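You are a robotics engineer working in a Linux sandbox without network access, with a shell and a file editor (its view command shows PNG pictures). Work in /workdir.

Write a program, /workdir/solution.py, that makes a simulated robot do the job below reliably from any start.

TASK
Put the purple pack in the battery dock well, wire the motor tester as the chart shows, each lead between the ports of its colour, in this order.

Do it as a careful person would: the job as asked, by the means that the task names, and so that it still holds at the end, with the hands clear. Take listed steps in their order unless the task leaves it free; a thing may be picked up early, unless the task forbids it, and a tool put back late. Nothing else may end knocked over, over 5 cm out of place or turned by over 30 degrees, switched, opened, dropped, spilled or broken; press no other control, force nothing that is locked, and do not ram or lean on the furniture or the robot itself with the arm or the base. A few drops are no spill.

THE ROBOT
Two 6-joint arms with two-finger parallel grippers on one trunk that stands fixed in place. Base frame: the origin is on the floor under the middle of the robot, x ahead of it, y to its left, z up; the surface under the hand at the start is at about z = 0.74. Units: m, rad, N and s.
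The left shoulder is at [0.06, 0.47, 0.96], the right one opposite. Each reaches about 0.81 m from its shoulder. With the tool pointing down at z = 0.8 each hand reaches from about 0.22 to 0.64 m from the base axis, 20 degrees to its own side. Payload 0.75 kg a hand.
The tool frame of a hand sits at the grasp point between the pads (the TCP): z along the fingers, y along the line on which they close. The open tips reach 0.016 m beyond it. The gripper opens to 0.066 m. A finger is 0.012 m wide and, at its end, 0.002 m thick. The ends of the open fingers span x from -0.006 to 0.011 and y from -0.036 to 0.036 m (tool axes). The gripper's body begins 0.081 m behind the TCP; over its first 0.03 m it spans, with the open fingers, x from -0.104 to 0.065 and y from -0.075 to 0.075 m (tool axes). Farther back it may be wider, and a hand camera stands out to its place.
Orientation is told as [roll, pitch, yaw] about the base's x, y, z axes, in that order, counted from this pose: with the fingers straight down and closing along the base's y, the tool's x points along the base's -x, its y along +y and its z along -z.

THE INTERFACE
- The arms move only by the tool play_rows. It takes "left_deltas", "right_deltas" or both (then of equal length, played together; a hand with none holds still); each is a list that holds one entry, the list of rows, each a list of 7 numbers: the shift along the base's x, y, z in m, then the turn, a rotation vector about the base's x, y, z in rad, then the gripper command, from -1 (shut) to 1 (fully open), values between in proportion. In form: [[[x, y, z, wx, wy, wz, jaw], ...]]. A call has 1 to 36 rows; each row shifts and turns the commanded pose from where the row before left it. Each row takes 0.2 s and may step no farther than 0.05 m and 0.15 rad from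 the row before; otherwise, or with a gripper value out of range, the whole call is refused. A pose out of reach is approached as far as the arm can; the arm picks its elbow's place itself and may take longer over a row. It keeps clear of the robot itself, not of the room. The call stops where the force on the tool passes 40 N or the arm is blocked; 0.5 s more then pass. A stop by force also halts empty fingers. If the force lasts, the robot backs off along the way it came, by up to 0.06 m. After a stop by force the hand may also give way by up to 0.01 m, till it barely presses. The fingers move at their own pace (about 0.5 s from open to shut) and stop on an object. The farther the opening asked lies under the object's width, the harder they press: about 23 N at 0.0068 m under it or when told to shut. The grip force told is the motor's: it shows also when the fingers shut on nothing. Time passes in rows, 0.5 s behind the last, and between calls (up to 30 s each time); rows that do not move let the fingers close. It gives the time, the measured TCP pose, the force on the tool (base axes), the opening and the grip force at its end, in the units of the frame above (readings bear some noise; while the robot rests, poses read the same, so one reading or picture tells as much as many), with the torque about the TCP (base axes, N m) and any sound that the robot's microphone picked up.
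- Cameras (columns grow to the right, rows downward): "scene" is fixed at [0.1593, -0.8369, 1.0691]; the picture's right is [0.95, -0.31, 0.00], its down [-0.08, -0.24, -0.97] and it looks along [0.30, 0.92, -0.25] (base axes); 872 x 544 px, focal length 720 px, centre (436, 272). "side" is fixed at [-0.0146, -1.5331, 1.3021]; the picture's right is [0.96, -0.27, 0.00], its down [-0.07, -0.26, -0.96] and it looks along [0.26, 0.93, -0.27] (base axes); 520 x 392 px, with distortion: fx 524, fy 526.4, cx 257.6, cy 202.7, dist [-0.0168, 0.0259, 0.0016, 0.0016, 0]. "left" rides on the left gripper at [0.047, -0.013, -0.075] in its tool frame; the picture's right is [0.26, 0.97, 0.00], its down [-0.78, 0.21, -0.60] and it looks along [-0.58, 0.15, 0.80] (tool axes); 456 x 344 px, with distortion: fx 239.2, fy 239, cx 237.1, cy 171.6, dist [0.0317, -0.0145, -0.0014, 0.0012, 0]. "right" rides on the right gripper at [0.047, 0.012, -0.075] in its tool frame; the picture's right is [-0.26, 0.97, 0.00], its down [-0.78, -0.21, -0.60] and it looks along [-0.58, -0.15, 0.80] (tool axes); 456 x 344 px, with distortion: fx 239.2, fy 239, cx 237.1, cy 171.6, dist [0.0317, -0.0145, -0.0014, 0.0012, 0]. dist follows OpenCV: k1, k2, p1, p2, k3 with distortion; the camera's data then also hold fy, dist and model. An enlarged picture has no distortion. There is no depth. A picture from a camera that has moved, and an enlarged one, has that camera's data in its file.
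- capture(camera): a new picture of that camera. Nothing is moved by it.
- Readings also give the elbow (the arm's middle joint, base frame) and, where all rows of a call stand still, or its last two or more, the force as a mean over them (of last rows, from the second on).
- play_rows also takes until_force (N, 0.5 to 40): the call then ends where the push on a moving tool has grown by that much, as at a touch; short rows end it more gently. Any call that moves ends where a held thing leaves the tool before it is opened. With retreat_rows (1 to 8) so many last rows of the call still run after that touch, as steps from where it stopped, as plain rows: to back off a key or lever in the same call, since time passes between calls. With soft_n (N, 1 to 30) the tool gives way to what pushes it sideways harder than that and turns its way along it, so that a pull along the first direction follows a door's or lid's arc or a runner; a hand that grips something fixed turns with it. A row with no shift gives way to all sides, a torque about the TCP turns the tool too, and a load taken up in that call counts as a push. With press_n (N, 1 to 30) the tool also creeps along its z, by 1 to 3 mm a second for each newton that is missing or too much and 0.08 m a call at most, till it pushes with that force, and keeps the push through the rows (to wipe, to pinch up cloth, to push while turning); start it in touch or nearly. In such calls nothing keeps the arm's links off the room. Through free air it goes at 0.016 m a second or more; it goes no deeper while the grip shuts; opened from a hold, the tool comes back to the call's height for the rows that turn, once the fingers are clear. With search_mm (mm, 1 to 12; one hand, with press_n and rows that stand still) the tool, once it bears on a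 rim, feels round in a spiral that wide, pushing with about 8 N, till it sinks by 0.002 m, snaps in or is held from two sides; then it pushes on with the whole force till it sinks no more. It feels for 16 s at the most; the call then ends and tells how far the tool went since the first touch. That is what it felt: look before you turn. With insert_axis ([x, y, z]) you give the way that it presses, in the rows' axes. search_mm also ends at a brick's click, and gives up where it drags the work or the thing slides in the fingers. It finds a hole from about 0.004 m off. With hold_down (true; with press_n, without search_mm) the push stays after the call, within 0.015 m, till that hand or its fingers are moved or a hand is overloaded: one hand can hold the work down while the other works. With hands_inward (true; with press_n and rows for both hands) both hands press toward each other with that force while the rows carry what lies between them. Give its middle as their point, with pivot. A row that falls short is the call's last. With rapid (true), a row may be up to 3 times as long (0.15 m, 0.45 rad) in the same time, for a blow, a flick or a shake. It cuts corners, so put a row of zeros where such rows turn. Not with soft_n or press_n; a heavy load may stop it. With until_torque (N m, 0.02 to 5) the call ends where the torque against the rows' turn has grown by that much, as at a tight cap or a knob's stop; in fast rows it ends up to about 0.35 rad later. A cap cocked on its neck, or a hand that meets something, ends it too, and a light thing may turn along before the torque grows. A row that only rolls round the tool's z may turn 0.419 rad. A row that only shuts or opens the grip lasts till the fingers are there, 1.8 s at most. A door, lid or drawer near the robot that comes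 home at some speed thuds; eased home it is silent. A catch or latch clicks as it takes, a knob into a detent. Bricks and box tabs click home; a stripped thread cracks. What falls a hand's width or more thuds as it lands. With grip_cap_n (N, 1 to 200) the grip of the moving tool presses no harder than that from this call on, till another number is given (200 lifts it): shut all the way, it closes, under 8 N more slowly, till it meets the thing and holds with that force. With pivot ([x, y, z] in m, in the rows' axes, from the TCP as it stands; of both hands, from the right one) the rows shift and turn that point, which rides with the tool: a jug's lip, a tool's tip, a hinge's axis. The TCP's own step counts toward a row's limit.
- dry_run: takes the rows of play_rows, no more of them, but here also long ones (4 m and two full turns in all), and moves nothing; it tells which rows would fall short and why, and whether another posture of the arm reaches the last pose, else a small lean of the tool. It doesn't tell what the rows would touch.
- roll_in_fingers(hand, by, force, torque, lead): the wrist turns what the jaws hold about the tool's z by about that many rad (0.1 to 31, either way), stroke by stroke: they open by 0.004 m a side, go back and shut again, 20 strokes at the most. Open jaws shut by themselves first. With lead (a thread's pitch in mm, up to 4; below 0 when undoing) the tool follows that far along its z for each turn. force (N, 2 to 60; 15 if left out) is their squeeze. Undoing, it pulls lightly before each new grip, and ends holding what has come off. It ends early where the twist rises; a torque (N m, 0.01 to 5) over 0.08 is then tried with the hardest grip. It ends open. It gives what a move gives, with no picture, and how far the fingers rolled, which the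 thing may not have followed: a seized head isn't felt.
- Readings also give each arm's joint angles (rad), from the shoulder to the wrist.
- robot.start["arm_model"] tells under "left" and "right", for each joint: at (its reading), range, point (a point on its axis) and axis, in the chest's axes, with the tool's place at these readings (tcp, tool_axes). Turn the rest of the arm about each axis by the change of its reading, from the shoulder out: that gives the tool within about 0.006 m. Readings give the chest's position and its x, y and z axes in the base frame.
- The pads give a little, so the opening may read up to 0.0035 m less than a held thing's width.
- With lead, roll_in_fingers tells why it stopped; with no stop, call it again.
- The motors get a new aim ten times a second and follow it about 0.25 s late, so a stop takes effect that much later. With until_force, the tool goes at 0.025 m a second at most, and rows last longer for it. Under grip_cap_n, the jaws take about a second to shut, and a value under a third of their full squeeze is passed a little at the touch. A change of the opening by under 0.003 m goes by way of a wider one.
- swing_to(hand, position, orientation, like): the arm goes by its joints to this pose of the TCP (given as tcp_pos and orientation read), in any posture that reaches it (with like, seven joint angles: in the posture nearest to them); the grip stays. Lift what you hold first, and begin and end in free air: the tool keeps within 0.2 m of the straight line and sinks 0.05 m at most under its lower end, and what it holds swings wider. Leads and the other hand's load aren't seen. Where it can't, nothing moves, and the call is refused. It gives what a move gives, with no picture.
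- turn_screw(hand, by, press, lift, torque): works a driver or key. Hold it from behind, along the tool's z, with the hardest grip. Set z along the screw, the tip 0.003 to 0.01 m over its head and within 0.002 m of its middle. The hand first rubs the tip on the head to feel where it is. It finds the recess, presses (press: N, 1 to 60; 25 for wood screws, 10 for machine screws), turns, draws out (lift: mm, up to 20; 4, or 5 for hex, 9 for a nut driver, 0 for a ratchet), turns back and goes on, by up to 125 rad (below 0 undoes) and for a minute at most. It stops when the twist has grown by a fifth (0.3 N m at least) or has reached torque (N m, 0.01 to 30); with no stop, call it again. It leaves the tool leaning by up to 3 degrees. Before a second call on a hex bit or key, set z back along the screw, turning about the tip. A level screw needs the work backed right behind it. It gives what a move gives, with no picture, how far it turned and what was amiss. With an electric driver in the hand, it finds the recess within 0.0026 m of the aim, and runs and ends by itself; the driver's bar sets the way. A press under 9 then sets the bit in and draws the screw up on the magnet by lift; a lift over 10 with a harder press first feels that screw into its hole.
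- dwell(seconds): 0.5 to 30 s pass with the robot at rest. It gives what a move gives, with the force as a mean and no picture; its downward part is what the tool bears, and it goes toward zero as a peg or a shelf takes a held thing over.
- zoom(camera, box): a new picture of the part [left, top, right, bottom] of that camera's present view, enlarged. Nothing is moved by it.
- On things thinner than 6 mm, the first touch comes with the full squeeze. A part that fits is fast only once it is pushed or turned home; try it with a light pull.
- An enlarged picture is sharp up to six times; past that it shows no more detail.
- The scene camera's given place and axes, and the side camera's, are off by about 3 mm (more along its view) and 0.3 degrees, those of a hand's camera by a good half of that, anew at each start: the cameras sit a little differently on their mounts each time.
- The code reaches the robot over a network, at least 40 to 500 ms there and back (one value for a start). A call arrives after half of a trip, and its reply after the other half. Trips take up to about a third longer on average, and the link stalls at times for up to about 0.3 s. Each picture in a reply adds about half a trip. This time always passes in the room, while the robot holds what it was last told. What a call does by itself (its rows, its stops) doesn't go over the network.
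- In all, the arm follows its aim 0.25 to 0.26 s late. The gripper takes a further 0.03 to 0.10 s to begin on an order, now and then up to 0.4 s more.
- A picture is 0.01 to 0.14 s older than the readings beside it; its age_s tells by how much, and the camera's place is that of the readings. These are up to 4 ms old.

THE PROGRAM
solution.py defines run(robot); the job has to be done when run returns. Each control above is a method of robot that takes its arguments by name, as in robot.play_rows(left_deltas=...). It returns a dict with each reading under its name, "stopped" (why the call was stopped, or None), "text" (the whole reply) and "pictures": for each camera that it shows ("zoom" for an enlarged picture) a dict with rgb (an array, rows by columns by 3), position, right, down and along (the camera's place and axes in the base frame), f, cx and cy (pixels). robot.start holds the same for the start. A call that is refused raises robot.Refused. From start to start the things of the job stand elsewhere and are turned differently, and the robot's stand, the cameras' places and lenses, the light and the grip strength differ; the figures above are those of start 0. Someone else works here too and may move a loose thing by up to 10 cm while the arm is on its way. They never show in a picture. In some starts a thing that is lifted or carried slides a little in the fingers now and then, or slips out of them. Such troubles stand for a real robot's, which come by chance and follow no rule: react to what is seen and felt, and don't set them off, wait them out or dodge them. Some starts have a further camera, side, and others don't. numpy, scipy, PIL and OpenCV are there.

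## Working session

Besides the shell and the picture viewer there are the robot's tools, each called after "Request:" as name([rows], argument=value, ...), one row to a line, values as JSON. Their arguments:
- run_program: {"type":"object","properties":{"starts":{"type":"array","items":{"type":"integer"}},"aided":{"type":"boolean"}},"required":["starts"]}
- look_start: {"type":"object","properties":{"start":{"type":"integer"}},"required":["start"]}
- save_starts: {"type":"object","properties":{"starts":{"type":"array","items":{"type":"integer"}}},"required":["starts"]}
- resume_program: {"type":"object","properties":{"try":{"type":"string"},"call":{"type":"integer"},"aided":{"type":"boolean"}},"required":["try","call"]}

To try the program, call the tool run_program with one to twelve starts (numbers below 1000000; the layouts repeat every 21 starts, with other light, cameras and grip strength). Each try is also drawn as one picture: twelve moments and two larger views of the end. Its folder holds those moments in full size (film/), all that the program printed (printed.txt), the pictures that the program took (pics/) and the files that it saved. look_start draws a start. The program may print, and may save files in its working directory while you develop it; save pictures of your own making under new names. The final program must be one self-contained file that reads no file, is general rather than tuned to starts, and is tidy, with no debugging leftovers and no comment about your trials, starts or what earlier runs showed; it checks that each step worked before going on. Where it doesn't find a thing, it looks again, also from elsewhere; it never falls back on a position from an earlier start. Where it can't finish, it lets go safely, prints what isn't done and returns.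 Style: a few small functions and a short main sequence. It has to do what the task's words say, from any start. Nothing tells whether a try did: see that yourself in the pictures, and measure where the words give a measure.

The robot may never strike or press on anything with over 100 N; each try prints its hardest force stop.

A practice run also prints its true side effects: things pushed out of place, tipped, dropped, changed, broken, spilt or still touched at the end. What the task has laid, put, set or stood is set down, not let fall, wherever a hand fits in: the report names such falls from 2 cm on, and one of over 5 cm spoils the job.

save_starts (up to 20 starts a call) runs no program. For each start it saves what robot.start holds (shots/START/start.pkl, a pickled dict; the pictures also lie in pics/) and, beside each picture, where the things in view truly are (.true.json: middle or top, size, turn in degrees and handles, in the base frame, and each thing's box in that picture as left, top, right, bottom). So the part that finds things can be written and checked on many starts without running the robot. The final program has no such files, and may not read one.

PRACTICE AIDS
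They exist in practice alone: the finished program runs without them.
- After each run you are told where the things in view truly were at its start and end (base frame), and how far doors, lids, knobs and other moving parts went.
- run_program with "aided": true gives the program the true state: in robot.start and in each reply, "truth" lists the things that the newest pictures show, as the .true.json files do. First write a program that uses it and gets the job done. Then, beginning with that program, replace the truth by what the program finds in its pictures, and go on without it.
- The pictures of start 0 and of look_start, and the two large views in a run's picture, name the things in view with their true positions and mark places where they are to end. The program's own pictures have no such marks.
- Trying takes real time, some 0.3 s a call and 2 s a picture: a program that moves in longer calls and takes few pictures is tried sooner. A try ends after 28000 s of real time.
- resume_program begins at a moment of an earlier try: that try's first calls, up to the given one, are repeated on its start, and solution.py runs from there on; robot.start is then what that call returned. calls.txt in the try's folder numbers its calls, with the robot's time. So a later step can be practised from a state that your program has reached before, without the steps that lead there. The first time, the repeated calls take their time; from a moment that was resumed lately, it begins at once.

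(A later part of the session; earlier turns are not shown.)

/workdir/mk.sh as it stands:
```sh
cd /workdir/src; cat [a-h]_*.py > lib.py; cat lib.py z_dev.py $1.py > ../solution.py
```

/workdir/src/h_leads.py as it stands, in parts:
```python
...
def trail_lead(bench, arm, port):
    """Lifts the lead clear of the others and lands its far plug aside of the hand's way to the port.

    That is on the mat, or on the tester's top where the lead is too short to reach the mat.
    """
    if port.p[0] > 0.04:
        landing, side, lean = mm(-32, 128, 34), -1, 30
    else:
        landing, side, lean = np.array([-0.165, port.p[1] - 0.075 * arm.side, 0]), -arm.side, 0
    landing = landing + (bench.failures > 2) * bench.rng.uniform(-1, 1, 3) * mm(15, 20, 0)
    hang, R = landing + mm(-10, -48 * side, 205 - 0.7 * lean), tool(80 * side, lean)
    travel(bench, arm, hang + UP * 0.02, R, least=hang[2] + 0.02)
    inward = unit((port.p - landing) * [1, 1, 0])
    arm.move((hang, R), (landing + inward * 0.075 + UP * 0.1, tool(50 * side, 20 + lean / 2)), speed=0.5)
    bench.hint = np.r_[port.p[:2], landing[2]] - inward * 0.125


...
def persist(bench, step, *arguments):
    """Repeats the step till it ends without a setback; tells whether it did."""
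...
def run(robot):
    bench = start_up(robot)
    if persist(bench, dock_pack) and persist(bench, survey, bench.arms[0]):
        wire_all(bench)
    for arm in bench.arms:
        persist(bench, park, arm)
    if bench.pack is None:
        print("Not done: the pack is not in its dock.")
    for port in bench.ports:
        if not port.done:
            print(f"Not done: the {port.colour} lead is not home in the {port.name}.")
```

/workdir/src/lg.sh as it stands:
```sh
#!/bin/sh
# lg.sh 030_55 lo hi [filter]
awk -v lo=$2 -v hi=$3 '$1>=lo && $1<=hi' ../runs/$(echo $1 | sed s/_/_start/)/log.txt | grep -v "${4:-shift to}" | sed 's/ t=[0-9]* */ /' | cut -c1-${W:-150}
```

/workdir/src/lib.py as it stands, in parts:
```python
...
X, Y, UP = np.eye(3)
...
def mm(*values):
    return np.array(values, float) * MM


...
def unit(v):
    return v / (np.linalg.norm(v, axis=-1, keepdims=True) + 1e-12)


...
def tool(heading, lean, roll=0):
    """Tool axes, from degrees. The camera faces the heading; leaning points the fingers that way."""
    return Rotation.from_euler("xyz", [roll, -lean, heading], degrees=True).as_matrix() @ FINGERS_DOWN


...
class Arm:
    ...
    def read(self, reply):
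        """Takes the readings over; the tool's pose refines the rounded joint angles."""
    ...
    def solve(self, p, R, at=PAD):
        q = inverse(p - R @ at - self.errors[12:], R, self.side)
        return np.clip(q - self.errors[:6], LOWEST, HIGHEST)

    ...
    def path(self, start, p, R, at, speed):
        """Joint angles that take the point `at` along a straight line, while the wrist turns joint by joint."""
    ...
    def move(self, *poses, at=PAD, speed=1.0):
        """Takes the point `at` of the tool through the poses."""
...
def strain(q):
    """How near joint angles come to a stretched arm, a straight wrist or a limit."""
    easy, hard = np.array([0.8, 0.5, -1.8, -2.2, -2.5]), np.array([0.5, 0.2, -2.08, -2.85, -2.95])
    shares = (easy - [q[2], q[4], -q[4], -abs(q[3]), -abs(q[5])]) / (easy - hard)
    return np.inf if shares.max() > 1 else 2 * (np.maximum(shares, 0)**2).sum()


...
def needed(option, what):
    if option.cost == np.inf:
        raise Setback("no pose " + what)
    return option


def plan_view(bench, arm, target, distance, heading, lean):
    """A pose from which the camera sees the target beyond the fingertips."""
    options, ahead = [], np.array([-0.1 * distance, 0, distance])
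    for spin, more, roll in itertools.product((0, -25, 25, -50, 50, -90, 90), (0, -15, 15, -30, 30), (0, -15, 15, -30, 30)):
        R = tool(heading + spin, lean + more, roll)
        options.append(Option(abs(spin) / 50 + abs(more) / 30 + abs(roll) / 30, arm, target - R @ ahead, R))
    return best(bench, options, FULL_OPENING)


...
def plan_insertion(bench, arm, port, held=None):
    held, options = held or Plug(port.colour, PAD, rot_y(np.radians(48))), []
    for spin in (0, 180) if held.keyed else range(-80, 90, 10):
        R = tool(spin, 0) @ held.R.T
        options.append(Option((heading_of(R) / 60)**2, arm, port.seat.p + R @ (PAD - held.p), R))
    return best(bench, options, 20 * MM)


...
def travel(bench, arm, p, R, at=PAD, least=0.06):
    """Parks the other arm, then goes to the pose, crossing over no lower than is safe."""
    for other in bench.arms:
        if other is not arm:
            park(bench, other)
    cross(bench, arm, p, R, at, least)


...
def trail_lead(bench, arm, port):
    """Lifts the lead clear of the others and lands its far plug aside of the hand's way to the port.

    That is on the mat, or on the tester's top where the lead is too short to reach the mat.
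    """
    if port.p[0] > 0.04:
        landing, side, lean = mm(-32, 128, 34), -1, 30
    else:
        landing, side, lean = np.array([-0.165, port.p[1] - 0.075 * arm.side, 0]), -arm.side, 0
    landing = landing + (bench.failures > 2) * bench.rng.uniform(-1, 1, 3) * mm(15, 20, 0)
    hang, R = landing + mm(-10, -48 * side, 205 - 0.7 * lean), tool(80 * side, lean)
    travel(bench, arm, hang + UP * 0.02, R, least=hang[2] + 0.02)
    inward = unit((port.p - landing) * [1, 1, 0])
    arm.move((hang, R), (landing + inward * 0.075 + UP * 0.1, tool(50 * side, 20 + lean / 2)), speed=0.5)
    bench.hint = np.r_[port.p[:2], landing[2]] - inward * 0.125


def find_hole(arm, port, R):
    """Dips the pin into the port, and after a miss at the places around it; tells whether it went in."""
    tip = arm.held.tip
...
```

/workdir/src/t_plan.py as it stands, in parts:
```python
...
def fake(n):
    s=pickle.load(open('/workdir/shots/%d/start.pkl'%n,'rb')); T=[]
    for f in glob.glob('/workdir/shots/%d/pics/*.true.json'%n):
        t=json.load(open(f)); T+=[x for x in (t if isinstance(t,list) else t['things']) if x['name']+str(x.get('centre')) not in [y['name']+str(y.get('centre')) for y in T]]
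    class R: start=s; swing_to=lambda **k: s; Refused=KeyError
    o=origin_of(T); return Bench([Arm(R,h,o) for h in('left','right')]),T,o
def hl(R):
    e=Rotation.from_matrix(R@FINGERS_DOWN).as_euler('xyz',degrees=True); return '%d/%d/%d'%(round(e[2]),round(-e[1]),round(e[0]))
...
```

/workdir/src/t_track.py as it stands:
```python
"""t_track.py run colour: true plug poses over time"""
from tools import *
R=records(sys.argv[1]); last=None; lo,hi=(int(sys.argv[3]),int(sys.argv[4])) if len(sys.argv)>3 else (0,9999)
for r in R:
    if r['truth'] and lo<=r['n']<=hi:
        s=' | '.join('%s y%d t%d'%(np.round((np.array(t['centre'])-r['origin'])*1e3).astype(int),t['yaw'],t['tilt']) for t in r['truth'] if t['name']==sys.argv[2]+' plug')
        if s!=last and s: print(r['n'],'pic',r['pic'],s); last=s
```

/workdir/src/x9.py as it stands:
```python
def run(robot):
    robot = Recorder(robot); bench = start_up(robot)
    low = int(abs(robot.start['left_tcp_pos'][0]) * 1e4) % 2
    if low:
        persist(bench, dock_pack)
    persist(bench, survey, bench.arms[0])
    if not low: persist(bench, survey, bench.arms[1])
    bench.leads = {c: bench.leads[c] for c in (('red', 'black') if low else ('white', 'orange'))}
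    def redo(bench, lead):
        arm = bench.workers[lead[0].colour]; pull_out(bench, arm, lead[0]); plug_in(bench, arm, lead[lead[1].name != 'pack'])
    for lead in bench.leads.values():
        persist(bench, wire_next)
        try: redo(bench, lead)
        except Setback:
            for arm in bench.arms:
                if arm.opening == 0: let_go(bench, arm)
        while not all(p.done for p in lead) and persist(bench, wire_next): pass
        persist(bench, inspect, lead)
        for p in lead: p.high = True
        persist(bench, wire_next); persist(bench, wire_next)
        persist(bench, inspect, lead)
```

```bash
cd /workdir/src; sh lg.sh 031_45 167 176 | grep "look\|found" | cut -c1-120;  sh lg.sh 031_45 314 322 | grep "look\|found" | cut -c1-120; sh lg.sh 031_45 437 445 | grep "look\|found" | cut -c1-120; sh lg.sh 031_45 562 570 | grep "look\|found" | cut -c1-120
```

```text
169 look right pic 40 108 corr [-0.1 0.2 -0.3] at [-28.9 -7.9 135.3] 14/10/0 gap 65.8
171 look right pic 41 237 corr [0.0 -0.1 0.0] at [-101.5 29.4 151.3] 75/0/0 gap 65.8
173 look right pic 42 176 corr [0.0 0.4 0.2] at [-111.5 46.5 128.6] -10/0/0 gap 65.8
173 found [-45.7 70.1 9.6] az177 dip1 s0.62 | [-9.7 68.7 12.4] az-1 dip-4 s0.30 | [79.9 78.7 15.3] az28 dip1 s0.18
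175 look right pic 43 236 corr [-0.2 0.2 -0.2] at [-75.8 33.1 252.4] -15/0/15 gap 65.8
316 look right pic 98 109 corr [-0.0 0.3 -0.4] at [-30.3 1.4 136.1] -2/10/0 gap 65.7
318 look right pic 99 242 corr [0.1 -0.1 0.2] at [-100.4 29.4 151.6] 75/0/0 gap 65.7
320 look right pic 100 175 corr [0.1 0.0 -0.1] at [-110.5 46.4 127.5] -10/0/0 gap 65.7
320 found [-55.8 68.1 8.8] az176 dip0 s0.62 | [-19.0 66.4 11.8] az-179 dip4 s0.29 | [9.6 63.1 8.9] az1 dip-12 s0.27
322 look right pic 101 237 corr [-0.1 0.2 -0.0] at [-76.6 32.4 249.5] -15/0/14 gap 65.7
439 look right pic 145 108 corr [0.2 0.0 -0.4] at [-28.9 -4.5 134.4] 9/10/0 gap 65.9
441 look right pic 146 246 corr [0.2 -0.1 0.1] at [-102.9 37.6 150.4] 75/0/0 gap 65.9
443 look right pic 147 172 corr [-0.2 0.1 0.1] at [-114.1 51.3 126.0] -10/0/-1 gap 65.9
443 found [-67.6 69.6 9.5] az176 dip1 s0.62 | [-11.3 63.7 14.5] az-1 dip16 s0.29
445 look right pic 148 236 corr [-0.2 0.3 0.0] at [-74.8 33.0 252.6] -15/0/15 gap 65.9
564 look right pic 192 104 corr [0.1 0.3 -0.3] at [-29.2 -4.7 135.4] 10/10/0 gap 66.0
566 look right pic 193 243 corr [0.3 -0.3 0.1] at [-104.1 37.2 149.3] 75/0/0 gap 66.0
568 look right pic 194 175 corr [0.1 0.0 -0.1] at [-112.1 55.0 129.8] -10/0/0 gap 66.0
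568 found [-97.7 97.3 13.6] az176 dip35 s0.60 | [-43.6 98.5 40.0] az-165 dip-11 s0.42 | [-14.2 101.4 39.8] az-173 dip-1 
570 look right pic 195 95 corr [-0.2 0.3 0.2] at [-95.8 97.0 69.4] -4/-4/0 gap 22.2
570 found [-97.7 97.1 13.8] az179 dip29 s0.62 | [-61.2 97.8 40.1] az179 dip1 s0.24
```

```bash
cd /workdir/src; python3 see.py 031_45 36,37,41,42,98,100,145,147 4 1; python3 t_track.py 031_55 red 70 150 | awk '{k=$4 $5 $6; if (k!=q) print; q=k}' | cut -c1-50 | awk '{printf "%s; ", $0}' | sed 's/pic [0-9]* //g' | cut -c1-1500
```

```text
70 [-114  269   10] y14 t68; 77 [-115  269   10] y24 t69; 79 [-116  268    9] y30 t70; 80 [-116  269    9] y33 t71; 81 [-116  268    9] y33 t73; 82 [-116  262   10] y28 t67; 84 [-111   49   70] y-89 t9; 85 [-105   24    8] y-77 t76; 86 [-105   25    8] y-33 t76; 88 [-89  60  12] y-52 t76; 93 [-89  61  11] y-72 t80; 98 [-89  62  11] y-78 t83; 99 [-89  62  10] y-82 t85; 122 [-84  65  10] y-65 t77; 124 [-124   53   65] y-83 t10; 125 [-124   50    6] y-87 t86; 126 [-125   54    9] y-50 t76; 127 [-124   54    9] y-50 t75; 128 [-84  65  10] y-64 t77; 131 [-84  65   9] y-73 t82; 136 [-85  65   9] y-77 t83; 
```

View /workdir/v/a.png

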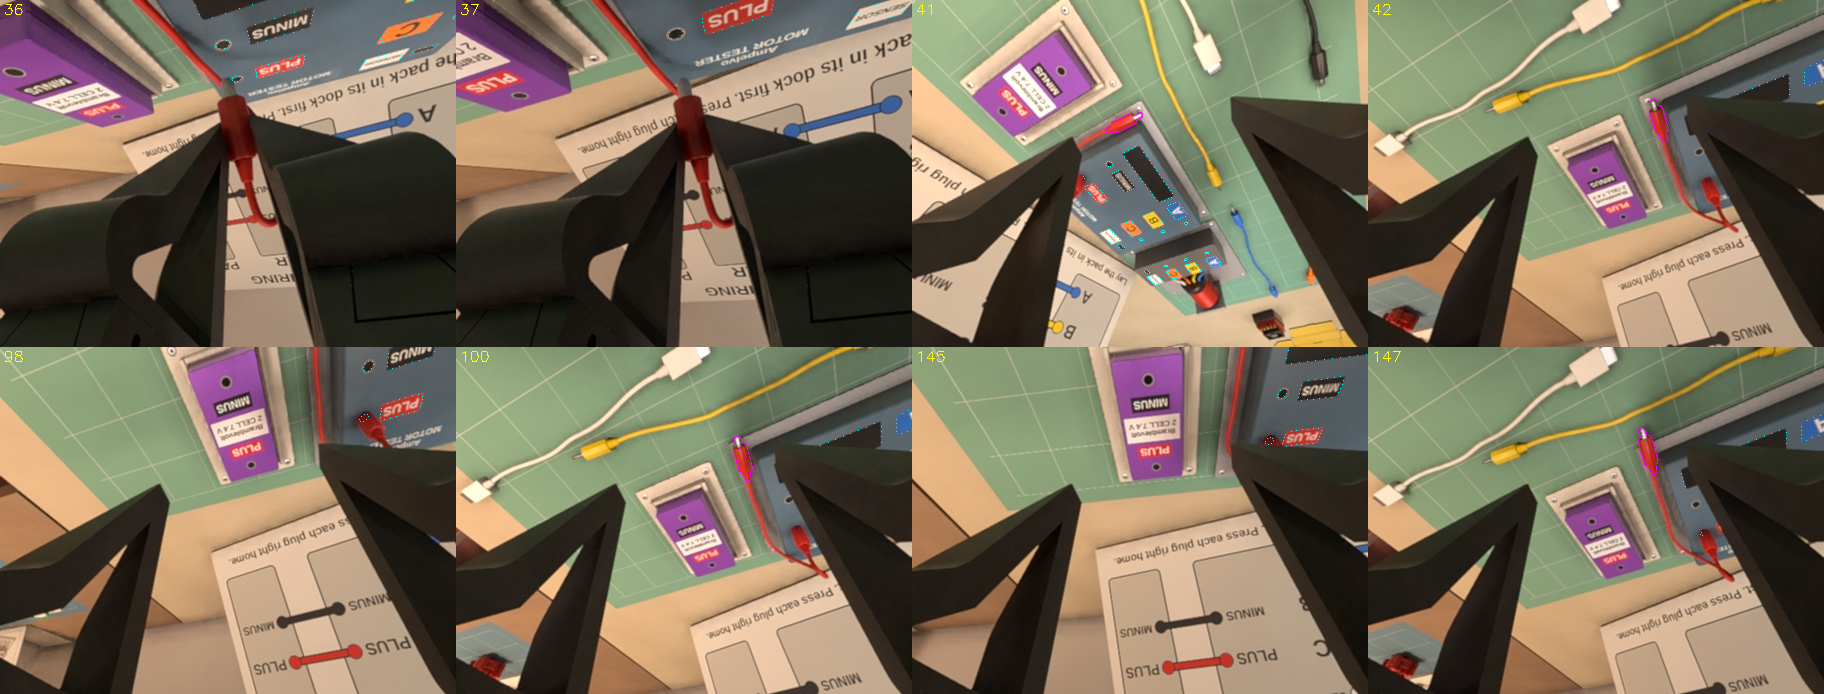

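```bash
cd /workdir/src; python3 - <<'E'
def sub(f,a,b,n=1):
    s=open(f).read(); assert s.count(a)>=1,(f,a); assert n==0 or s.count(a)==n,(f,a,s.count(a)); open(f,'w').write(s.replace(a,b))
f='h_leads.py'
sub(f,'''        landing, side, lean = np.array([-0.165, port.p[1] - 0.075 * arm.side, 0]), -arm.side, 0
''','''        side, lean = -1 if 0.15 < port.p[1] < 0.25 else 1, 0
        landing = np.array([-0.165, port.p[1] + 0.075 * side, 0])
''')
sub(f,'''    That is on the mat, or on the tester's top where the lead is too short to reach the mat.
''','''    That is on the mat, away from the slots between the boxes, or on the tester's top where the lead is too short.
''')
sub('x9.py',"""    if low:
        persist(bench, dock_pack)
""","""    persist(bench, dock_pack)
""")
sub('x9.py',"""    if not low: persist(bench, survey, bench.arms[1])
""","")
E
python3 - <<'E'
import sys; sys.path[:0]=['/workdir/src']
from t_plan import *
for n in (0,3,7,11,15,19):
    b=fake(n); out=[]
    for arm in b.arms:
        for py,side in ((92,1),(212,-1),(282,1)):
            landing=mm(-165,py+75*side,0); hang=landing+mm(-10,-48*side,205); inward=unit((mm(16,py,0)-landing))
            out.append('%.1f/%.1f'%(strain(arm.solve(hang+UP*.02,tool(80*side,0))),strain(arm.solve(landing+inward*.075+UP*.1,tool(50*side,20)))))
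    print(n,(-b.arms[0].errors[12:14]).round(2),out)
E
```

```text
Traceback (most recent call last):
  File "<stdin>", line 5, in <module>
AttributeError: 'tuple' object has no attribute 'arms'
```

```bash
cd /workdir/src; head -12 t_plan.py | cut -c1-200; python3 - <<'E'
import sys; sys.path[:0]=['/workdir/src']
from t_plan import *
for n in (0,3,7,11,15,19):
    b=[x for x in fake(n) if isinstance(x,Bench)][0]; out=[]
    for arm in b.arms:
        for py,side in ((92,1),(212,-1),(282,1)):
            landing=mm(-165,py+75*side,0); hang=landing+mm(-10,-48*side,205); inward=unit((mm(16,py,0)-landing))
            out.append('%.1f/%.1f'%(strain(arm.solve(hang+UP*.02,tool(80*side,0))),strain(arm.solve(landing+inward*.075+UP*.1,tool(50*side,20)))))
    print(n,(-b.arms[0].errors[12:14]).round(2),out)
E
```

```text
from tools import *
import time
def fake(n):
    s=pickle.load(open('/workdir/shots/%d/start.pkl'%n,'rb')); T=[]
    for f in glob.glob('/workdir/shots/%d/pics/*.true.json'%n):
        t=json.load(open(f)); T+=[x for x in (t if isinstance(t,list) else t['things']) if x['name']+str(x.get('centre')) not in [y['name']+str(y.get('centre')) for y in T]]
    class R: start=s; swing_to=lambda **k: s; Refused=KeyError
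    o=origin_of(T); return Bench([Arm(R,h,o) for h in('left','right')]),T,o
def hl(R):
    e=Rotation.from_matrix(R@FINGERS_DOWN).as_euler('xyz',degrees=True); return '%d/%d/%d'%(round(e[2]),round(-e[1]),round(e[0]))
if __name__=='__main__':
  for n in range(20):
0 [ 0.54 -0.15] ['inf/inf', '0.0/0.0', '0.0/0.0', '0.0/0.0', 'inf/inf', 'inf/inf']
3 [ 0.49 -0.1 ] ['0.0/0.0', '0.0/0.0', '0.0/0.0', '1.0/0.0', 'inf/inf', 'inf/inf']
7 [ 0.54 -0.05] ['0.0/0.0', '0.0/0.0', '0.0/0.0', 'inf/inf', 'inf/inf', 'inf/inf']
11 [ 0.49 -0.15] ['inf/inf', '0.0/0.0', '0.0/0.0', '0.0/0.0', 'inf/inf', 'inf/inf']
15 [ 0.49 -0.15] ['inf/inf', '0.0/0.0', '0.0/0.0', '0.0/0.0', 'inf/inf', 'inf/inf']
19 [ 0.54 -0.1 ] ['0.2/inf', '0.0/0.0', '0.0/0.0', 'inf/0.0', 'inf/inf', 'inf/inf']
```

```bash
cd /workdir/src; python3 - <<'E'
def sub(f,a,b,n=1):
    s=open(f).read(); assert s.count(a)>=1,(f,a); assert n==0 or s.count(a)==n,(f,a,s.count(a)); open(f,'w').write(s.replace(a,b))
sub('e_plan.py','''def plan_view(bench, arm, target, distance, heading, lean):
    """A pose from which the camera sees the target beyond the fingertips."""''','''def plan_pose(bench, arm, target, distance, heading, lean):
    """A pose with about this heading and lean that has the target so far beyond the pads, in the camera's view."""''')
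sub('f_job.py','plan_view(','plan_pose(')
f='h_leads.py'
sub(f,'''    hang, R = landing + mm(-10, -48 * side, 205 - 0.7 * lean), tool(80 * side, lean)
    travel(bench, arm, hang + UP * 0.02, R, least=hang[2] + 0.02)
    inward = unit((port.p - landing) * [1, 1, 0])
    arm.move((hang, R), (landing + inward * 0.075 + UP * 0.115, tool(50 * side, 20 + lean / 2)), speed=0.5)
'''.replace('0.115','0.1'),'''    inward = unit((port.p - landing) * [1, 1, 0])
    high = plan_pose(bench, arm, landing + mm(-10, -48 * side, 225 - 0.7 * lean), 0, 80 * side, lean)
    low = plan_pose(bench, arm, landing + inward * 0.075 + UP * 0.1, 0, 50 * side, 20 + lean / 2)
    needed(max(high, low), "to trail the lead from")
    travel(bench, arm, high.p, high.R, least=high.p[2])
    arm.move((high.p - UP * 0.02, high.R), (low.p, low.R), speed=0.5)
''')
E
grep -n plan_view *.py | grep -v lib.py; python3 - <<'E'
import sys; sys.path[:0]=['/workdir/src']
from t_plan import *
seen=set()
for n in range(20):
    b=fake(n)[0]; out=[]; key=tuple((-b.arms[0].errors[12:14]).round(2))
    if key in seen: continue
    seen.add(key)
    for c,k in (('white',0),('white',1),('orange',0),('orange',1),('blue',0),('blue',1),('red',0),('black',0)):
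        lead=b.leads[c]; port=lead[k]; arm=min(b.arms,key=lambda arm: sum(plan_insertion(b,arm,p).cost for p in lead))
        if port.p[0]>.04: landing, side, lean = mm(-32, 128, 34), -1, 30
        else:
            side, lean = -1 if 0.15 < port.p[1] < 0.25 else 1, 0
            landing = np.array([-0.165, port.p[1] + 0.075 * side, 0])
        inward = unit((port.p - landing) * [1, 1, 0])
        high = plan_pose(b, arm, landing + mm(-10, -48 * side, 225 - 0.7 * lean), 0, 80 * side, lean)
        low = plan_pose(b, arm, landing + inward * 0.075 + UP * 0.1, 0, 50 * side, 20 + lean / 2)
        out.append(c[:3]+arm.name[0]+' '+' '.join(hl(o.R) if o.cost<99 else 'inf' for o in (high,low)))
    print(key,' | '.join(out))
E
```

```text
(0.54, -0.15) whil -80/30/0 -50/35/0 | whil -80/30/0 -50/35/0 | oral 80/0/0 50/20/0 | oral -80/0/0 -50/20/0 | blul 80/0/0 50/20/0 | blul -80/0/0 -50/20/0 | redr 80/0/0 50/20/0 | blar 80/0/0 50/20/0
(0.54, -0.1) whil -80/30/0 -50/35/0 | whil -80/30/0 -50/35/0 | oral 80/0/0 50/20/0 | oral -80/0/0 -50/20/0 | blul 80/0/0 50/20/0 | blul -80/0/0 -50/20/0 | redr 80/15/0 50/20/0 | blar 80/15/0 50/20/0
(0.49, -0.1) whil -80/30/0 -50/35/0 | whil -80/30/0 -50/35/0 | oral 80/0/0 50/20/0 | oral -80/0/0 -50/20/0 | blul 80/0/0 50/20/0 | blul -80/0/0 -50/20/0 | redr 80/0/-15 50/20/0 | blar 80/0/-15 50/20/0
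(0.49, -0.15) whil -80/30/0 -50/35/0 | whil -80/30/0 -50/35/0 | oral 80/0/0 50/20/0 | oral -80/0/0 -50/20/0 | blul 80/0/0 50/20/0 | blul -80/0/0 -50/20/0 | redr 80/0/0 50/20/0 | blar 80/0/0 50/20/0
(0.54, -0.05) whil -80/30/0 -50/35/0 | whil -80/30/0 -50/35/0 | oral 80/0/0 50/20/0 | oral -80/0/0 -50/20/0 | blul 80/0/0 50/20/0 | blul -80/0/0 -50/20/0 | redr 80/30/0 50/35/0 | blal 80/0/0 50/20/0
(0.54, -0.0) whil -80/30/0 -50/35/0 | whil -80/30/0 -50/35/0 | oral 80/0/0 50/20/0 | oral -80/0/0 -50/20/0 | blul 80/0/0 50/20/0 | blul -80/0/0 -50/20/0 | redl 80/0/0 50/20/0 | blal 80/0/0 50/20/0
(0.49, -0.0) whil -80/30/0 -50/35/0 | whil -80/30/0 -50/35/0 | oral 80/0/0 50/20/0 | oral -80/0/0 -50/20/0 | blul 80/0/0 50/20/0 | blul -80/0/0 -50/20/0 | redl 80/0/0 50/20/0 | blal 80/0/0 50/20/0
(0.49, -0.2) whil -80/30/0 -50/35/0 | whil -80/30/0 -50/35/0 | oral 80/0/0 50/20/0 | oral -80/0/15 -50/20/0 | blul 80/0/0 50/20/0 | blul -80/0/15 -50/20/0 | redr 80/0/0 50/20/0 | blar 80/0/0 50/20/0
(0.49, -0.05) whil -80/30/0 -50/35/0 | whil -80/30/0 -50/35/0 | oral 80/0/0 50/20/0 | oral -80/0/0 -50/20/0 | blul 80/0/0 50/20/0 | blul -80/0/0 -50/20/0 | redr 80/15/0 50/20/0 | blal 80/0/0 50/20/0
```

```bash
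cd /workdir/src; sh /workdir/mk.sh x9
```

```text
(no output)
```

Request:
run_program(starts=[45,59,62,49,53,57], aided=true)

```text
start 45: the program ran to its end; ended at 725 s after 462 calls; force stops 0; side effects: none; picture: runs/032_start45/film.png
truly, at the start (base frame, m): purple pack middle [0.466, -0.238, 0.752], turned 43.0 degrees; battery dock well top [0.492, -0.102, 0.744], turned -90.0 degrees; blue lead middle [0.393, 0.28, 0.743]; blue plug middle [0.392, 0.397, 0.746], turned -1.0 degrees; blue plug middle [0.389, 0.164, 0.746], turned 179.0 degrees; yellow lead middle [0.385, -0.033, 0.743]; yellow plug middle [0.39, 0.083, 0.746], turned -4.0 degrees; yellow plug middle [0.373, -0.149, 0.746], turned 176.0 degrees; orange lead middle [0.313, 0.262, 0.743]; orange plug middle [0.325, 0.378, 0.746], turned -7.0 degrees; orange plug middle [0.294, 0.147, 0.746], turned 173.0 degrees; white lead middle [0.356, -0.164, 0.743]; white plug middle [0.346, -0.05, 0.744], turned 3.0 degrees; white plug middle [0.359, -0.278, 0.744], turned -177.0 degrees; red lead middle [0.262, 0.198, 0.743]; red plug middle [0.285, 0.31, 0.746], turned -13.0 degrees
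truly, at the end (base frame, m): purple pack middle [0.491, -0.102, 0.756], turned -91.0 degrees; battery dock well top [0.492, -0.102, 0.744], turned -90.0 degrees; blue lead middle [0.393, 0.28, 0.743]; blue plug middle [0.392, 0.397, 0.746], turned -1.0 degrees; blue plug middle [0.389, 0.164, 0.746], turned 179.0 degrees; yellow lead middle [0.391, -0.034, 0.743]; yellow plug middle [0.391, 0.082, 0.746], turned 4.0 degrees; yellow plug middle [0.374, -0.149, 0.746], turned 171.0 degrees; orange lead middle [0.313, 0.262, 0.743]; orange plug middle [0.325, 0.378, 0.746], turned -7.0 degrees; orange plug middle [0.294, 0.147, 0.746], turned 173.0 degrees; white lead middle [0.358, -0.164, 0.743]; white plug middle [0.347, -0.051, 0.744], turned 6.0 degrees; white plug middle [0.359, -0.278, 0.744], turned -177.0 degrees; red lead middle [0.517, -0.045, 0.807]; red plug middle [0.51, -0.011, 0.786], turned 175.0 degrees

start 59: the program ran to its end; ended at 731 s after 495 calls; force stops 0; side effects: none; picture: runs/032_start59/film.png
truly, at the start (base frame, m): purple pack middle [0.456, -0.315, 0.752], turned -90.0 degrees; battery dock well top [0.492, -0.202, 0.744], turned -90.0 degrees; blue lead middle [0.372, 0.173, 0.743]; blue plug middle [0.371, 0.289, 0.746], turned -1.0 degrees; blue plug middle [0.366, 0.056, 0.746], turned 179.0 degrees; yellow lead middle [0.392, -0.257, 0.743]; yellow plug middle [0.396, -0.14, 0.746], turned -4.0 degrees; yellow plug middle [0.382, -0.373, 0.746], turned 176.0 degrees; orange lead middle [0.382, 0.012, 0.743]; orange plug middle [0.406, 0.126, 0.746], turned -14.0 degrees; orange plug middle [0.351, -0.1, 0.746], turned 166.0 degrees; white lead middle [0.307, -0.209, 0.743]; white plug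 middle [0.31, -0.095, 0.744], turned -3.0 degrees; white plug middle [0.297, -0.323, 0.744], turned 177.0 degrees; red lead middle [0.229, 0.036, 0.743]; red plug middle [0.227, 0.15, 0.746], turned -1.0 degrees
truly, at the end (base frame, m): purple pack middle [0.492, -0.203, 0.756], turned -90.0 degrees; battery dock well top [0.492, -0.202, 0.744], turned -90.0 degrees; blue lead middle [0.373, 0.172, 0.743]; blue plug middle [0.371, 0.289, 0.746], turned -1.0 degrees; blue plug middle [0.366, 0.056, 0.746], turned 178.0 degrees; yellow lead middle [0.392, -0.257, 0.743]; yellow plug middle [0.396, -0.14, 0.746], turned -4.0 degrees; yellow plug middle [0.382, -0.373, 0.746], turned 176.0 degrees; orange lead middle [0.527, 0.047, 0.812]; orange plug middle [0.508, 0.08, 0.784], turned 2.0 degrees; orange plug middle [0.508, 0.01, 0.784], turned 94.0 degrees; white lead middle [0.544, 0.026, 0.814]; white plug middle [0.54, 0.011, 0.787], turned 92.0 degrees; white plug middle [0.54, 0.08, 0.786], turned 91.0 degrees; red lead middle [0.229, 0.036, 0.743]; red plug middle [0.227, 0.15, 0.746], turned -1.0 degrees
Setback in wire_next: the plug's outline is unclear
Setback in wire_next: the plug's outline is unclear
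Setback in wire_next: the plug's outline is unclear

start 62: the program ran to its end; ended at 632 s after 436 calls; force stops 0; side effects: none; picture: runs/032_start62/film.png
truly, at the start (base frame, m): purple pack middle [0.542, -0.21, 0.752], turned 136.0 degrees; battery dock well top [0.492, -0.102, 0.744], turned -90.0 degrees; blue lead middle [0.401, 0.257, 0.743]; blue plug middle [0.427, 0.371, 0.746], turned -14.0 degrees; blue plug middle [0.369, 0.145, 0.746], turned 166.0 degrees; yellow lead middle [0.406, -0.073, 0.744]; yellow plug middle [0.357, 0.033, 0.746], turned 22.0 degrees; yellow plug middle [0.451, -0.181, 0.746], turned -154.0 degrees; orange lead middle [0.405, 0.169, 0.743]; orange plug middle [0.4, 0.286, 0.746], turned 1.0 degrees; orange plug middle [0.404, 0.053, 0.746], turned -179.0 degrees; white lead middle [0.347, -0.179, 0.743]; white plug middle [0.328, -0.067, 0.744], turned 8.0 degrees; white plug middle [0.36, -0.293, 0.744], turned -172.0 degrees; red lead middle [0.281, 0.305, 0.743]; red plug middle [0.264, 0.418, 0.746], turned 8.0 degrees
truly, at the end (base frame, m): purple pack middle [0.492, -0.102, 0.756], turned -90.0 degrees; battery dock well top [0.492, -0.102, 0.744], turned -90.0 degrees; blue lead middle [0.399, 0.257, 0.743]; blue plug middle [0.426, 0.37, 0.746], turned -17.0 degrees; blue plug middle [0.369, 0.144, 0.746], turned 166.0 degrees; yellow lead middle [0.401, -0.077, 0.744]; yellow plug middle [0.356, 0.031, 0.746], turned 19.0 degrees; yellow plug middle [0.451, -0.182, 0.746], turned -148.0 degrees; orange lead middle [0.514, 0.133, 0.812]; orange plug middle [0.508, 0.11, 0.784], turned 93.0 degrees; orange plug middle [0.508, 0.18, 0.784], turned -161.0 degrees;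 white lead middle [0.562, 0.141, 0.834]; white plug middle [0.54, 0.18, 0.786], turned 93.0 degrees; white plug middle [0.54, 0.11, 0.786], turned 92.0 degrees; red lead middle [0.281, 0.305, 0.743]; red plug middle [0.264, 0.418, 0.746], turned 8.0 degrees

start 49: the program ran to its end; ended at 771 s after 541 calls; force stops 0; side effects: none; picture: runs/032_start49/film.png
truly, at the start (base frame, m): purple pack middle [0.572, -0.163, 0.752], turned 50.0 degrees; battery dock well top [0.542, -0.052, 0.744], turned -90.0 degrees; blue lead middle [0.459, 0.317, 0.743]; blue plug middle [0.459, 0.433, 0.746], turned -2.0 degrees; blue plug middle [0.453, 0.2, 0.746], turned 178.0 degrees; yellow lead middle [0.462, -0.087, 0.743]; yellow plug middle [0.438, 0.028, 0.746], turned 9.0 degrees; yellow plug middle [0.481, -0.202, 0.746], turned -169.0 degrees; orange lead middle [0.379, 0.266, 0.745]; orange plug middle [0.348, 0.378, 0.746], turned 18.0 degrees; orange plug middle [0.385, 0.151, 0.746], turned 178.0 degrees; white lead middle [0.42, -0.013, 0.743]; white plug middle [0.437, 0.1, 0.744], turned -11.0 degrees; white plug middle [0.397, -0.125, 0.744], turned 170.0 degrees; red lead middle [0.378, 0.275, 0.743]; red plug middle [0.405, 0.385, 0.746], turned -7.0 degrees
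truly, at the end (base frame, m): purple pack middle [0.542, -0.052, 0.756], turned -89.0 degrees; battery dock well top [0.542, -0.052, 0.744], turned -90.0 degrees; blue lead middle [0.459, 0.317, 0.743]; blue plug middle [0.459, 0.433, 0.746], turned -2.0 degrees; blue plug middle [0.453, 0.2, 0.746], turned 179.0 degrees; yellow lead middle [0.46, -0.086, 0.743]; yellow plug middle [0.44, 0.028, 0.746], turned 3.0 degrees; yellow plug middle [0.481, -0.201, 0.746], turned -168.0 degrees; orange lead middle [0.43, 0.166, 0.743]; orange plug middle [0.396, 0.275, 0.746], turned 27.0 degrees; orange plug middle [0.426, 0.051, 0.746], turned 174.0 degrees; white lead middle [0.423, -0.014, 0.743]; white plug middle [0.443, 0.099, 0.744], turned -12.0 degrees; white plug middle [0.397, -0.125, 0.744], turned 168.0 degrees; red lead middle [0.555, 0.007, 0.808]; red plug middle [0.577, -0.052, 0.781], turned 133.0 degrees
Setback in wire_next: the plug sits askew in the fingers
Setback in wire_next: the plug is held too near its end

start 53: the program ran to its end; ended at 662 s after 443 calls; force stops 0; side effects: none; picture: runs/032_start53/film.png
truly, at the start (base frame, m): purple pack middle [0.607, -0.259, 0.752], turned 105.0 degrees; battery dock well top [0.492, -0.152, 0.744], turned -90.0 degrees; blue lead middle [0.383, 0.211, 0.743]; blue plug middle [0.364, 0.326, 0.746], turned 8.0 degrees; blue plug middle [0.396, 0.095, 0.746], turned -172.0 degrees; yellow lead middle [0.364, -0.169, 0.743]; yellow plug middle [0.351, -0.053, 0.746], turned 5.0 degrees; yellow plug middle [0.37, -0.285, 0.746], turned -175.0 degrees; orange lead middle [0.328, 0.236, 0.743]; orange plug middle [0.318, 0.352, 0.746], turned 4.0 degrees; orange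 plug middle [0.333, 0.12, 0.746], turned -176.0 degrees; white lead middle [0.271, -0.157, 0.743]; white plug middle [0.291, -0.045, 0.744], turned -12.0 degrees; white plug middle [0.246, -0.269, 0.744], turned 168.0 degrees; red lead middle [0.255, 0.238, 0.743]; red plug middle [0.276, 0.35, 0.746], turned -12.0 degrees
truly, at the end (base frame, m): purple pack middle [0.491, -0.153, 0.756], turned -90.0 degrees; battery dock well top [0.492, -0.152, 0.744], turned -90.0 degrees; blue lead middle [0.383, 0.211, 0.743]; blue plug middle [0.364, 0.326, 0.746], turned 8.0 degrees; blue plug middle [0.396, 0.095, 0.746], turned -172.0 degrees; yellow lead middle [0.364, -0.169, 0.743]; yellow plug middle [0.351, -0.053, 0.746], turned 5.0 degrees; yellow plug middle [0.37, -0.285, 0.746], turned -175.0 degrees; orange lead middle [0.328, 0.236, 0.743]; orange plug middle [0.318, 0.352, 0.746], turned 4.0 degrees; orange plug middle [0.333, 0.12, 0.746], turned -176.0 degrees; white lead middle [0.271, -0.157, 0.743]; white plug middle [0.291, -0.045, 0.744], turned -12.0 degrees; white plug middle [0.246, -0.269, 0.744], turned 168.0 degrees; red lead middle [0.514, -0.094, 0.809]; red plug middle [0.51, -0.061, 0.786], turned 171.0 degrees
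Setback in wire_next: no pose to grasp from
Setback in wire_next: no pose to grasp from

start 57: the program ran to its end; ended at 610 s after 423 calls; force stops 0; side effects: none; picture: runs/032_start57/film.png
truly, at the start (base frame, m): purple pack middle [0.505, -0.258, 0.752], turned -62.0 degrees; battery dock well top [0.492, -0.152, 0.744], turned -90.0 degrees; blue lead middle [0.36, 0.161, 0.745]; blue plug middle [0.355, 0.277, 0.746], turned -1.0 degrees; blue plug middle [0.358, 0.044, 0.746], turned -179.0 degrees; yellow lead middle [0.374, -0.157, 0.743]; yellow plug middle [0.383, -0.041, 0.746], turned -6.0 degrees; yellow plug middle [0.358, -0.273, 0.746], turned 174.0 degrees; orange lead middle [0.361, 0.246, 0.743]; orange plug middle [0.37, 0.363, 0.746], turned -5.0 degrees; orange plug middle [0.347, 0.131, 0.746], turned 176.0 degrees; white lead middle [0.29, -0.158, 0.743]; white plug middle [0.296, -0.045, 0.744], turned -5.0 degrees; white plug middle [0.277, -0.272, 0.744], turned 175.0 degrees; red lead middle [0.234, 0.051, 0.743]; red plug middle [0.235, 0.165, 0.746], turned -2.0 degrees
truly, at the end (base frame, m): purple pack middle [0.492, -0.152, 0.756], turned -90.0 degrees; battery dock well top [0.492, -0.152, 0.744], turned -90.0 degrees; blue lead middle [0.368, 0.156, 0.744]; blue plug middle [0.359, 0.272, 0.746], turned 9.0 degrees; blue plug middle [0.364, 0.039, 0.746], turned 177.0 degrees; yellow lead middle [0.374, -0.157, 0.743]; yellow plug middle [0.384, -0.041, 0.746], turned -5.0 degrees; yellow plug middle [0.358, -0.273, 0.746], turned 174.0 degrees; orange lead middle [0.533, 0.094, 0.823]; orange plug middle [0.508, 0.13, 0.784], turned 5.0 degrees; orange plug middle [0.508, 0.06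, 0.784], turned 90.0 degrees; white lead middle [0.558, 0.088, 0.838]; white plug middle [0.54, 0.131, 0.786], turned 93.0 degrees; white plug middle [0.54, 0.06, 0.786], turned 92.0 degrees; red lead middle [0.234, 0.051, 0.743]; red plug middle [0.235, 0.165, 0.746], turned -2.0 degrees
```

```bash
cd /workdir/src; sh sm.sh 032 | cut -c1-1000; grep -h "HOME" ../runs/032*/log.txt | awk '{print $4}' | sort -n | uniq -c | tr '\n' ';'
```

```text
-- 032_start45
PACK@15  || red t@64 l-lay rp s58 d1  == PULL == REGRIP pop s54 d1  | red p@171 rp s61 d1  == I .34 .43 | red t@230 == REGRIP | red p@249 == REGRIP == I .35 .42 || black t@270 rp s49 d1  == PULL == REGRIP pop s54 d1  | black p@357 rp s55 d1  == I .30 .35 | black t@418 == REGRIP | black p@437 == REGRIP == I !bla.23 .36 .56 t=724
-- 032_start49
PACK@15 PACK@51  || red t@90 rpp **the plug sits askew in the fingers@135**-lay | red t@140 r s53 d1  == PULL == REGRIP pop s49 d1  | red p@221 rp s52 d1  == I .54 .55 | red t@280 == REGRIP | red p@302 == REGRIP == I .53 .64 || black t@325 lp s54 d1  == PULL == REGRIP pop s51 d1  | black p@416 lp **the plug is held too near its end@448**-lay | black p@453 l s54 d1  == I .42 .46 | black t@495 == REGRIP | black p@518 == REGRIP == I .45 .40 t=770
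-- 032_start53
PACK@15  || red t@53 r **no pose to grasp from@58** | red t@58 l **no pose to grasp from@67** | red t@67 l-lay rp s55 d1  == PULL == REGRIP pop s47 d1  | red p@180 r s53 d1  == I .37 .64 | red t@219 == REGRIP | red p@241 == REGRIP == I .37 .60 || black t@262 r s53 d1  == PULL == REGRIP pop s50 d1  | black p@340 rp s58 d1  == I .36 .47 | black t@400 == REGRIP | black p@419 == REGRIP == I .32 .52 t=661
-- 032_start57
PACK@15  || white t@52 lp s54 d1  == PULL == REGRIP pop s51 d1  | white t@140 r-lay lp s51 d1  == I .53 .44 | white t@215 == REGRIP | white m@234 == REGRIP == I .54 .42 || orange m@256 l s54 d1  == PULL == REGRIP pop s48 d1  | orange m@339 l s51 d1  == I .50 .61 | orange m@381 == REGRIP | orange t@400 == REGRIP == I .49 .59 t=610
-- 032_start59
PACK@15  || white t@53 lp s56 d1  == PULL == REGRIP pop s46 d1  | white t@144 l **the plug's outline is unclear@158** | white t@158 l **the plug's outline is unclear@166** | white t@166 r **the plug's outline is unclear@175** | white t@175 == PULL == REGRIP pop s49 d1  | white m@212 lpp s53 d1  == I .38 .37 | white t@287 == REGRIP | white m@308 == REGRIP == I .29 .40 || orange m@331 l s55 d1  == PULL == REGRIP pop s49 d1  | orange m@411 l s56 d1  == I .52 .61 | orange m@450 == REGRIP | orange t@471 == REGRIP == I .45 .59 t=730
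-- 032_start62
PACK@15  || white t@53 lp s59 d1  == PULL == REGRIP pop s50 d1  | white t@145 lp s44 d1  == I .40 .42 | white t@199 == REGRIP | white m@219 == REGRIP == I .42 .41 || orange m@241 lp s47 d1  == PULL == REGRIP pop s50 d1  | orange m@335 lp s52 d1  == I .57 .62 | orange m@393 == REGRIP | orange t@413 == REGRIP == I .58 .58 t=631
     10 4.5;     18 7.0;      7 9.5;      2 12.0;     24 17.0;
```

```bash
cd /workdir/src; W=135 sh lg.sh 032_49 100 135 "nudge\|shift" | grep "held\|fit\|grip\|plan_pivot\|SETB" | head -24; W=135 sh lg.sh 032_49 430 448 | grep "held\|fit\|grip\|plan_pivot\|SETB"; W=135 sh lg.sh 032_59 150 166 | grep "look\|fit\|found"|head -12
```

```text
102 grip 0 gap 10.2 [-206.2 225.4 9.0]
104 held [6.0 0.4 12.9] slant 131 yaw -0.4 s0.38 tip err [-85.0 -250.3 31.4] true slant -52
104 plan_pivot 1.0 [-60.7 -0.7 24.0] 0/5/0
111 grip 0 gap 10.9 [-63.9 -0.9 44.0]
119 grip 0 gap 10.2 [-64.0 0.5 17.0]
121 held [7.2 -0.4 9.2] slant 76 yaw -0.2 s0.41 tip err [29.8 -183.7 44.2] true slant 76
121 plan_pivot 1.0 [-60.7 -0.7 24.0] 0/5/0
125 grip 0 gap 10.3 [-65.7 -1.0 41.0]
133 grip 0 gap 10.1 [-63.8 0.6 16.0]
135 held [8.0 0.0 10.0] slant 70 yaw -0.5 s0.59 tip err [23.3 -174.7 45.0] true slant 69
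135 ** SETBACK the plug sits askew in the fingers
431 grip 0 gap 9.7 [-119.8 128.0 17.3]
433 held [8.5 0.5 15.4] slant 85 yaw -0.8 s0.44 
433 plan_pivot 0.0 [-75.4 140.0 29.0] 0/5/0
438 grip 0 gap 10.7 [-80.0 139.6 46.9]
446 grip 0 gap 10.2 [-76.6 137.1 28.1]
448 ** SETBACK the plug is held too near its end
150 look left pic 37 179 corr [-0.2 -0.4 -0.4] at [-46.8 341.3 249.7] 15/0/-15 gap 66.0
152 look left pic 38 228 corr [0.0 0.0 -0.4] at [-67.3 282.6 232.3] -70/0/15 gap 66.0
154 look left pic 39 157 corr [0.3 0.8 -0.2] at [-124.0 304.7 145.1] -10/35/0 gap 66.0
154 found [-81.1 205.0 37.5] az-41 dip17 s0.32 roll0 err [-0.7 6.8 13.3] 110d | [-88.8 199.2 19.5] az-141 dip61 s0.32 roll0 err [-8.4 1
156 look left pic 40 111 corr [0.1 0.1 -0.0] at [-107.2 194.7 72.8] 33/17/-4 gap 26.2
156 found [-102.4 190.5 41.1] az44 dip66 s0.39 roll0 err [-22.0 -7.7 16.9] 74d | [-79.8 202.9 34.5] az-39 dip23 s0.30 roll0 err [0.6 4.
156 fit [-103.9 189.1 40.9] az62 dip67 s0.15 roll16 err [-23.5 -9.2 16.7] 69d
158 look left pic 41 60 corr [0.1 0.4 -0.0] at [-111.3 194.6 56.5] -82/22/17 gap 26.2
158 found [-73.2 197.1 25.3] az-61 dip56 s0.40 roll-0 err [7.2 -1.1 1.1] 71d | [-85.9 206.7 39.6] az-38 dip21 s0.40 roll0 err [-5.5 8.5
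158 fit [-87.0 206.0 39.1] az-36 dip24 s0.25 roll46 err [-6.6 7.8 15.0] 107d
160 look left pic 42 272 corr [-0.2 -0.5 0.4] at [-113.2 253.7 181.4] -61/15/0 gap 65.9
162 look left pic 43 240 corr [-0.1 -0.1 0.1] at [-111.9 230.4 165.0] 25/0/-15 gap 65.9
```

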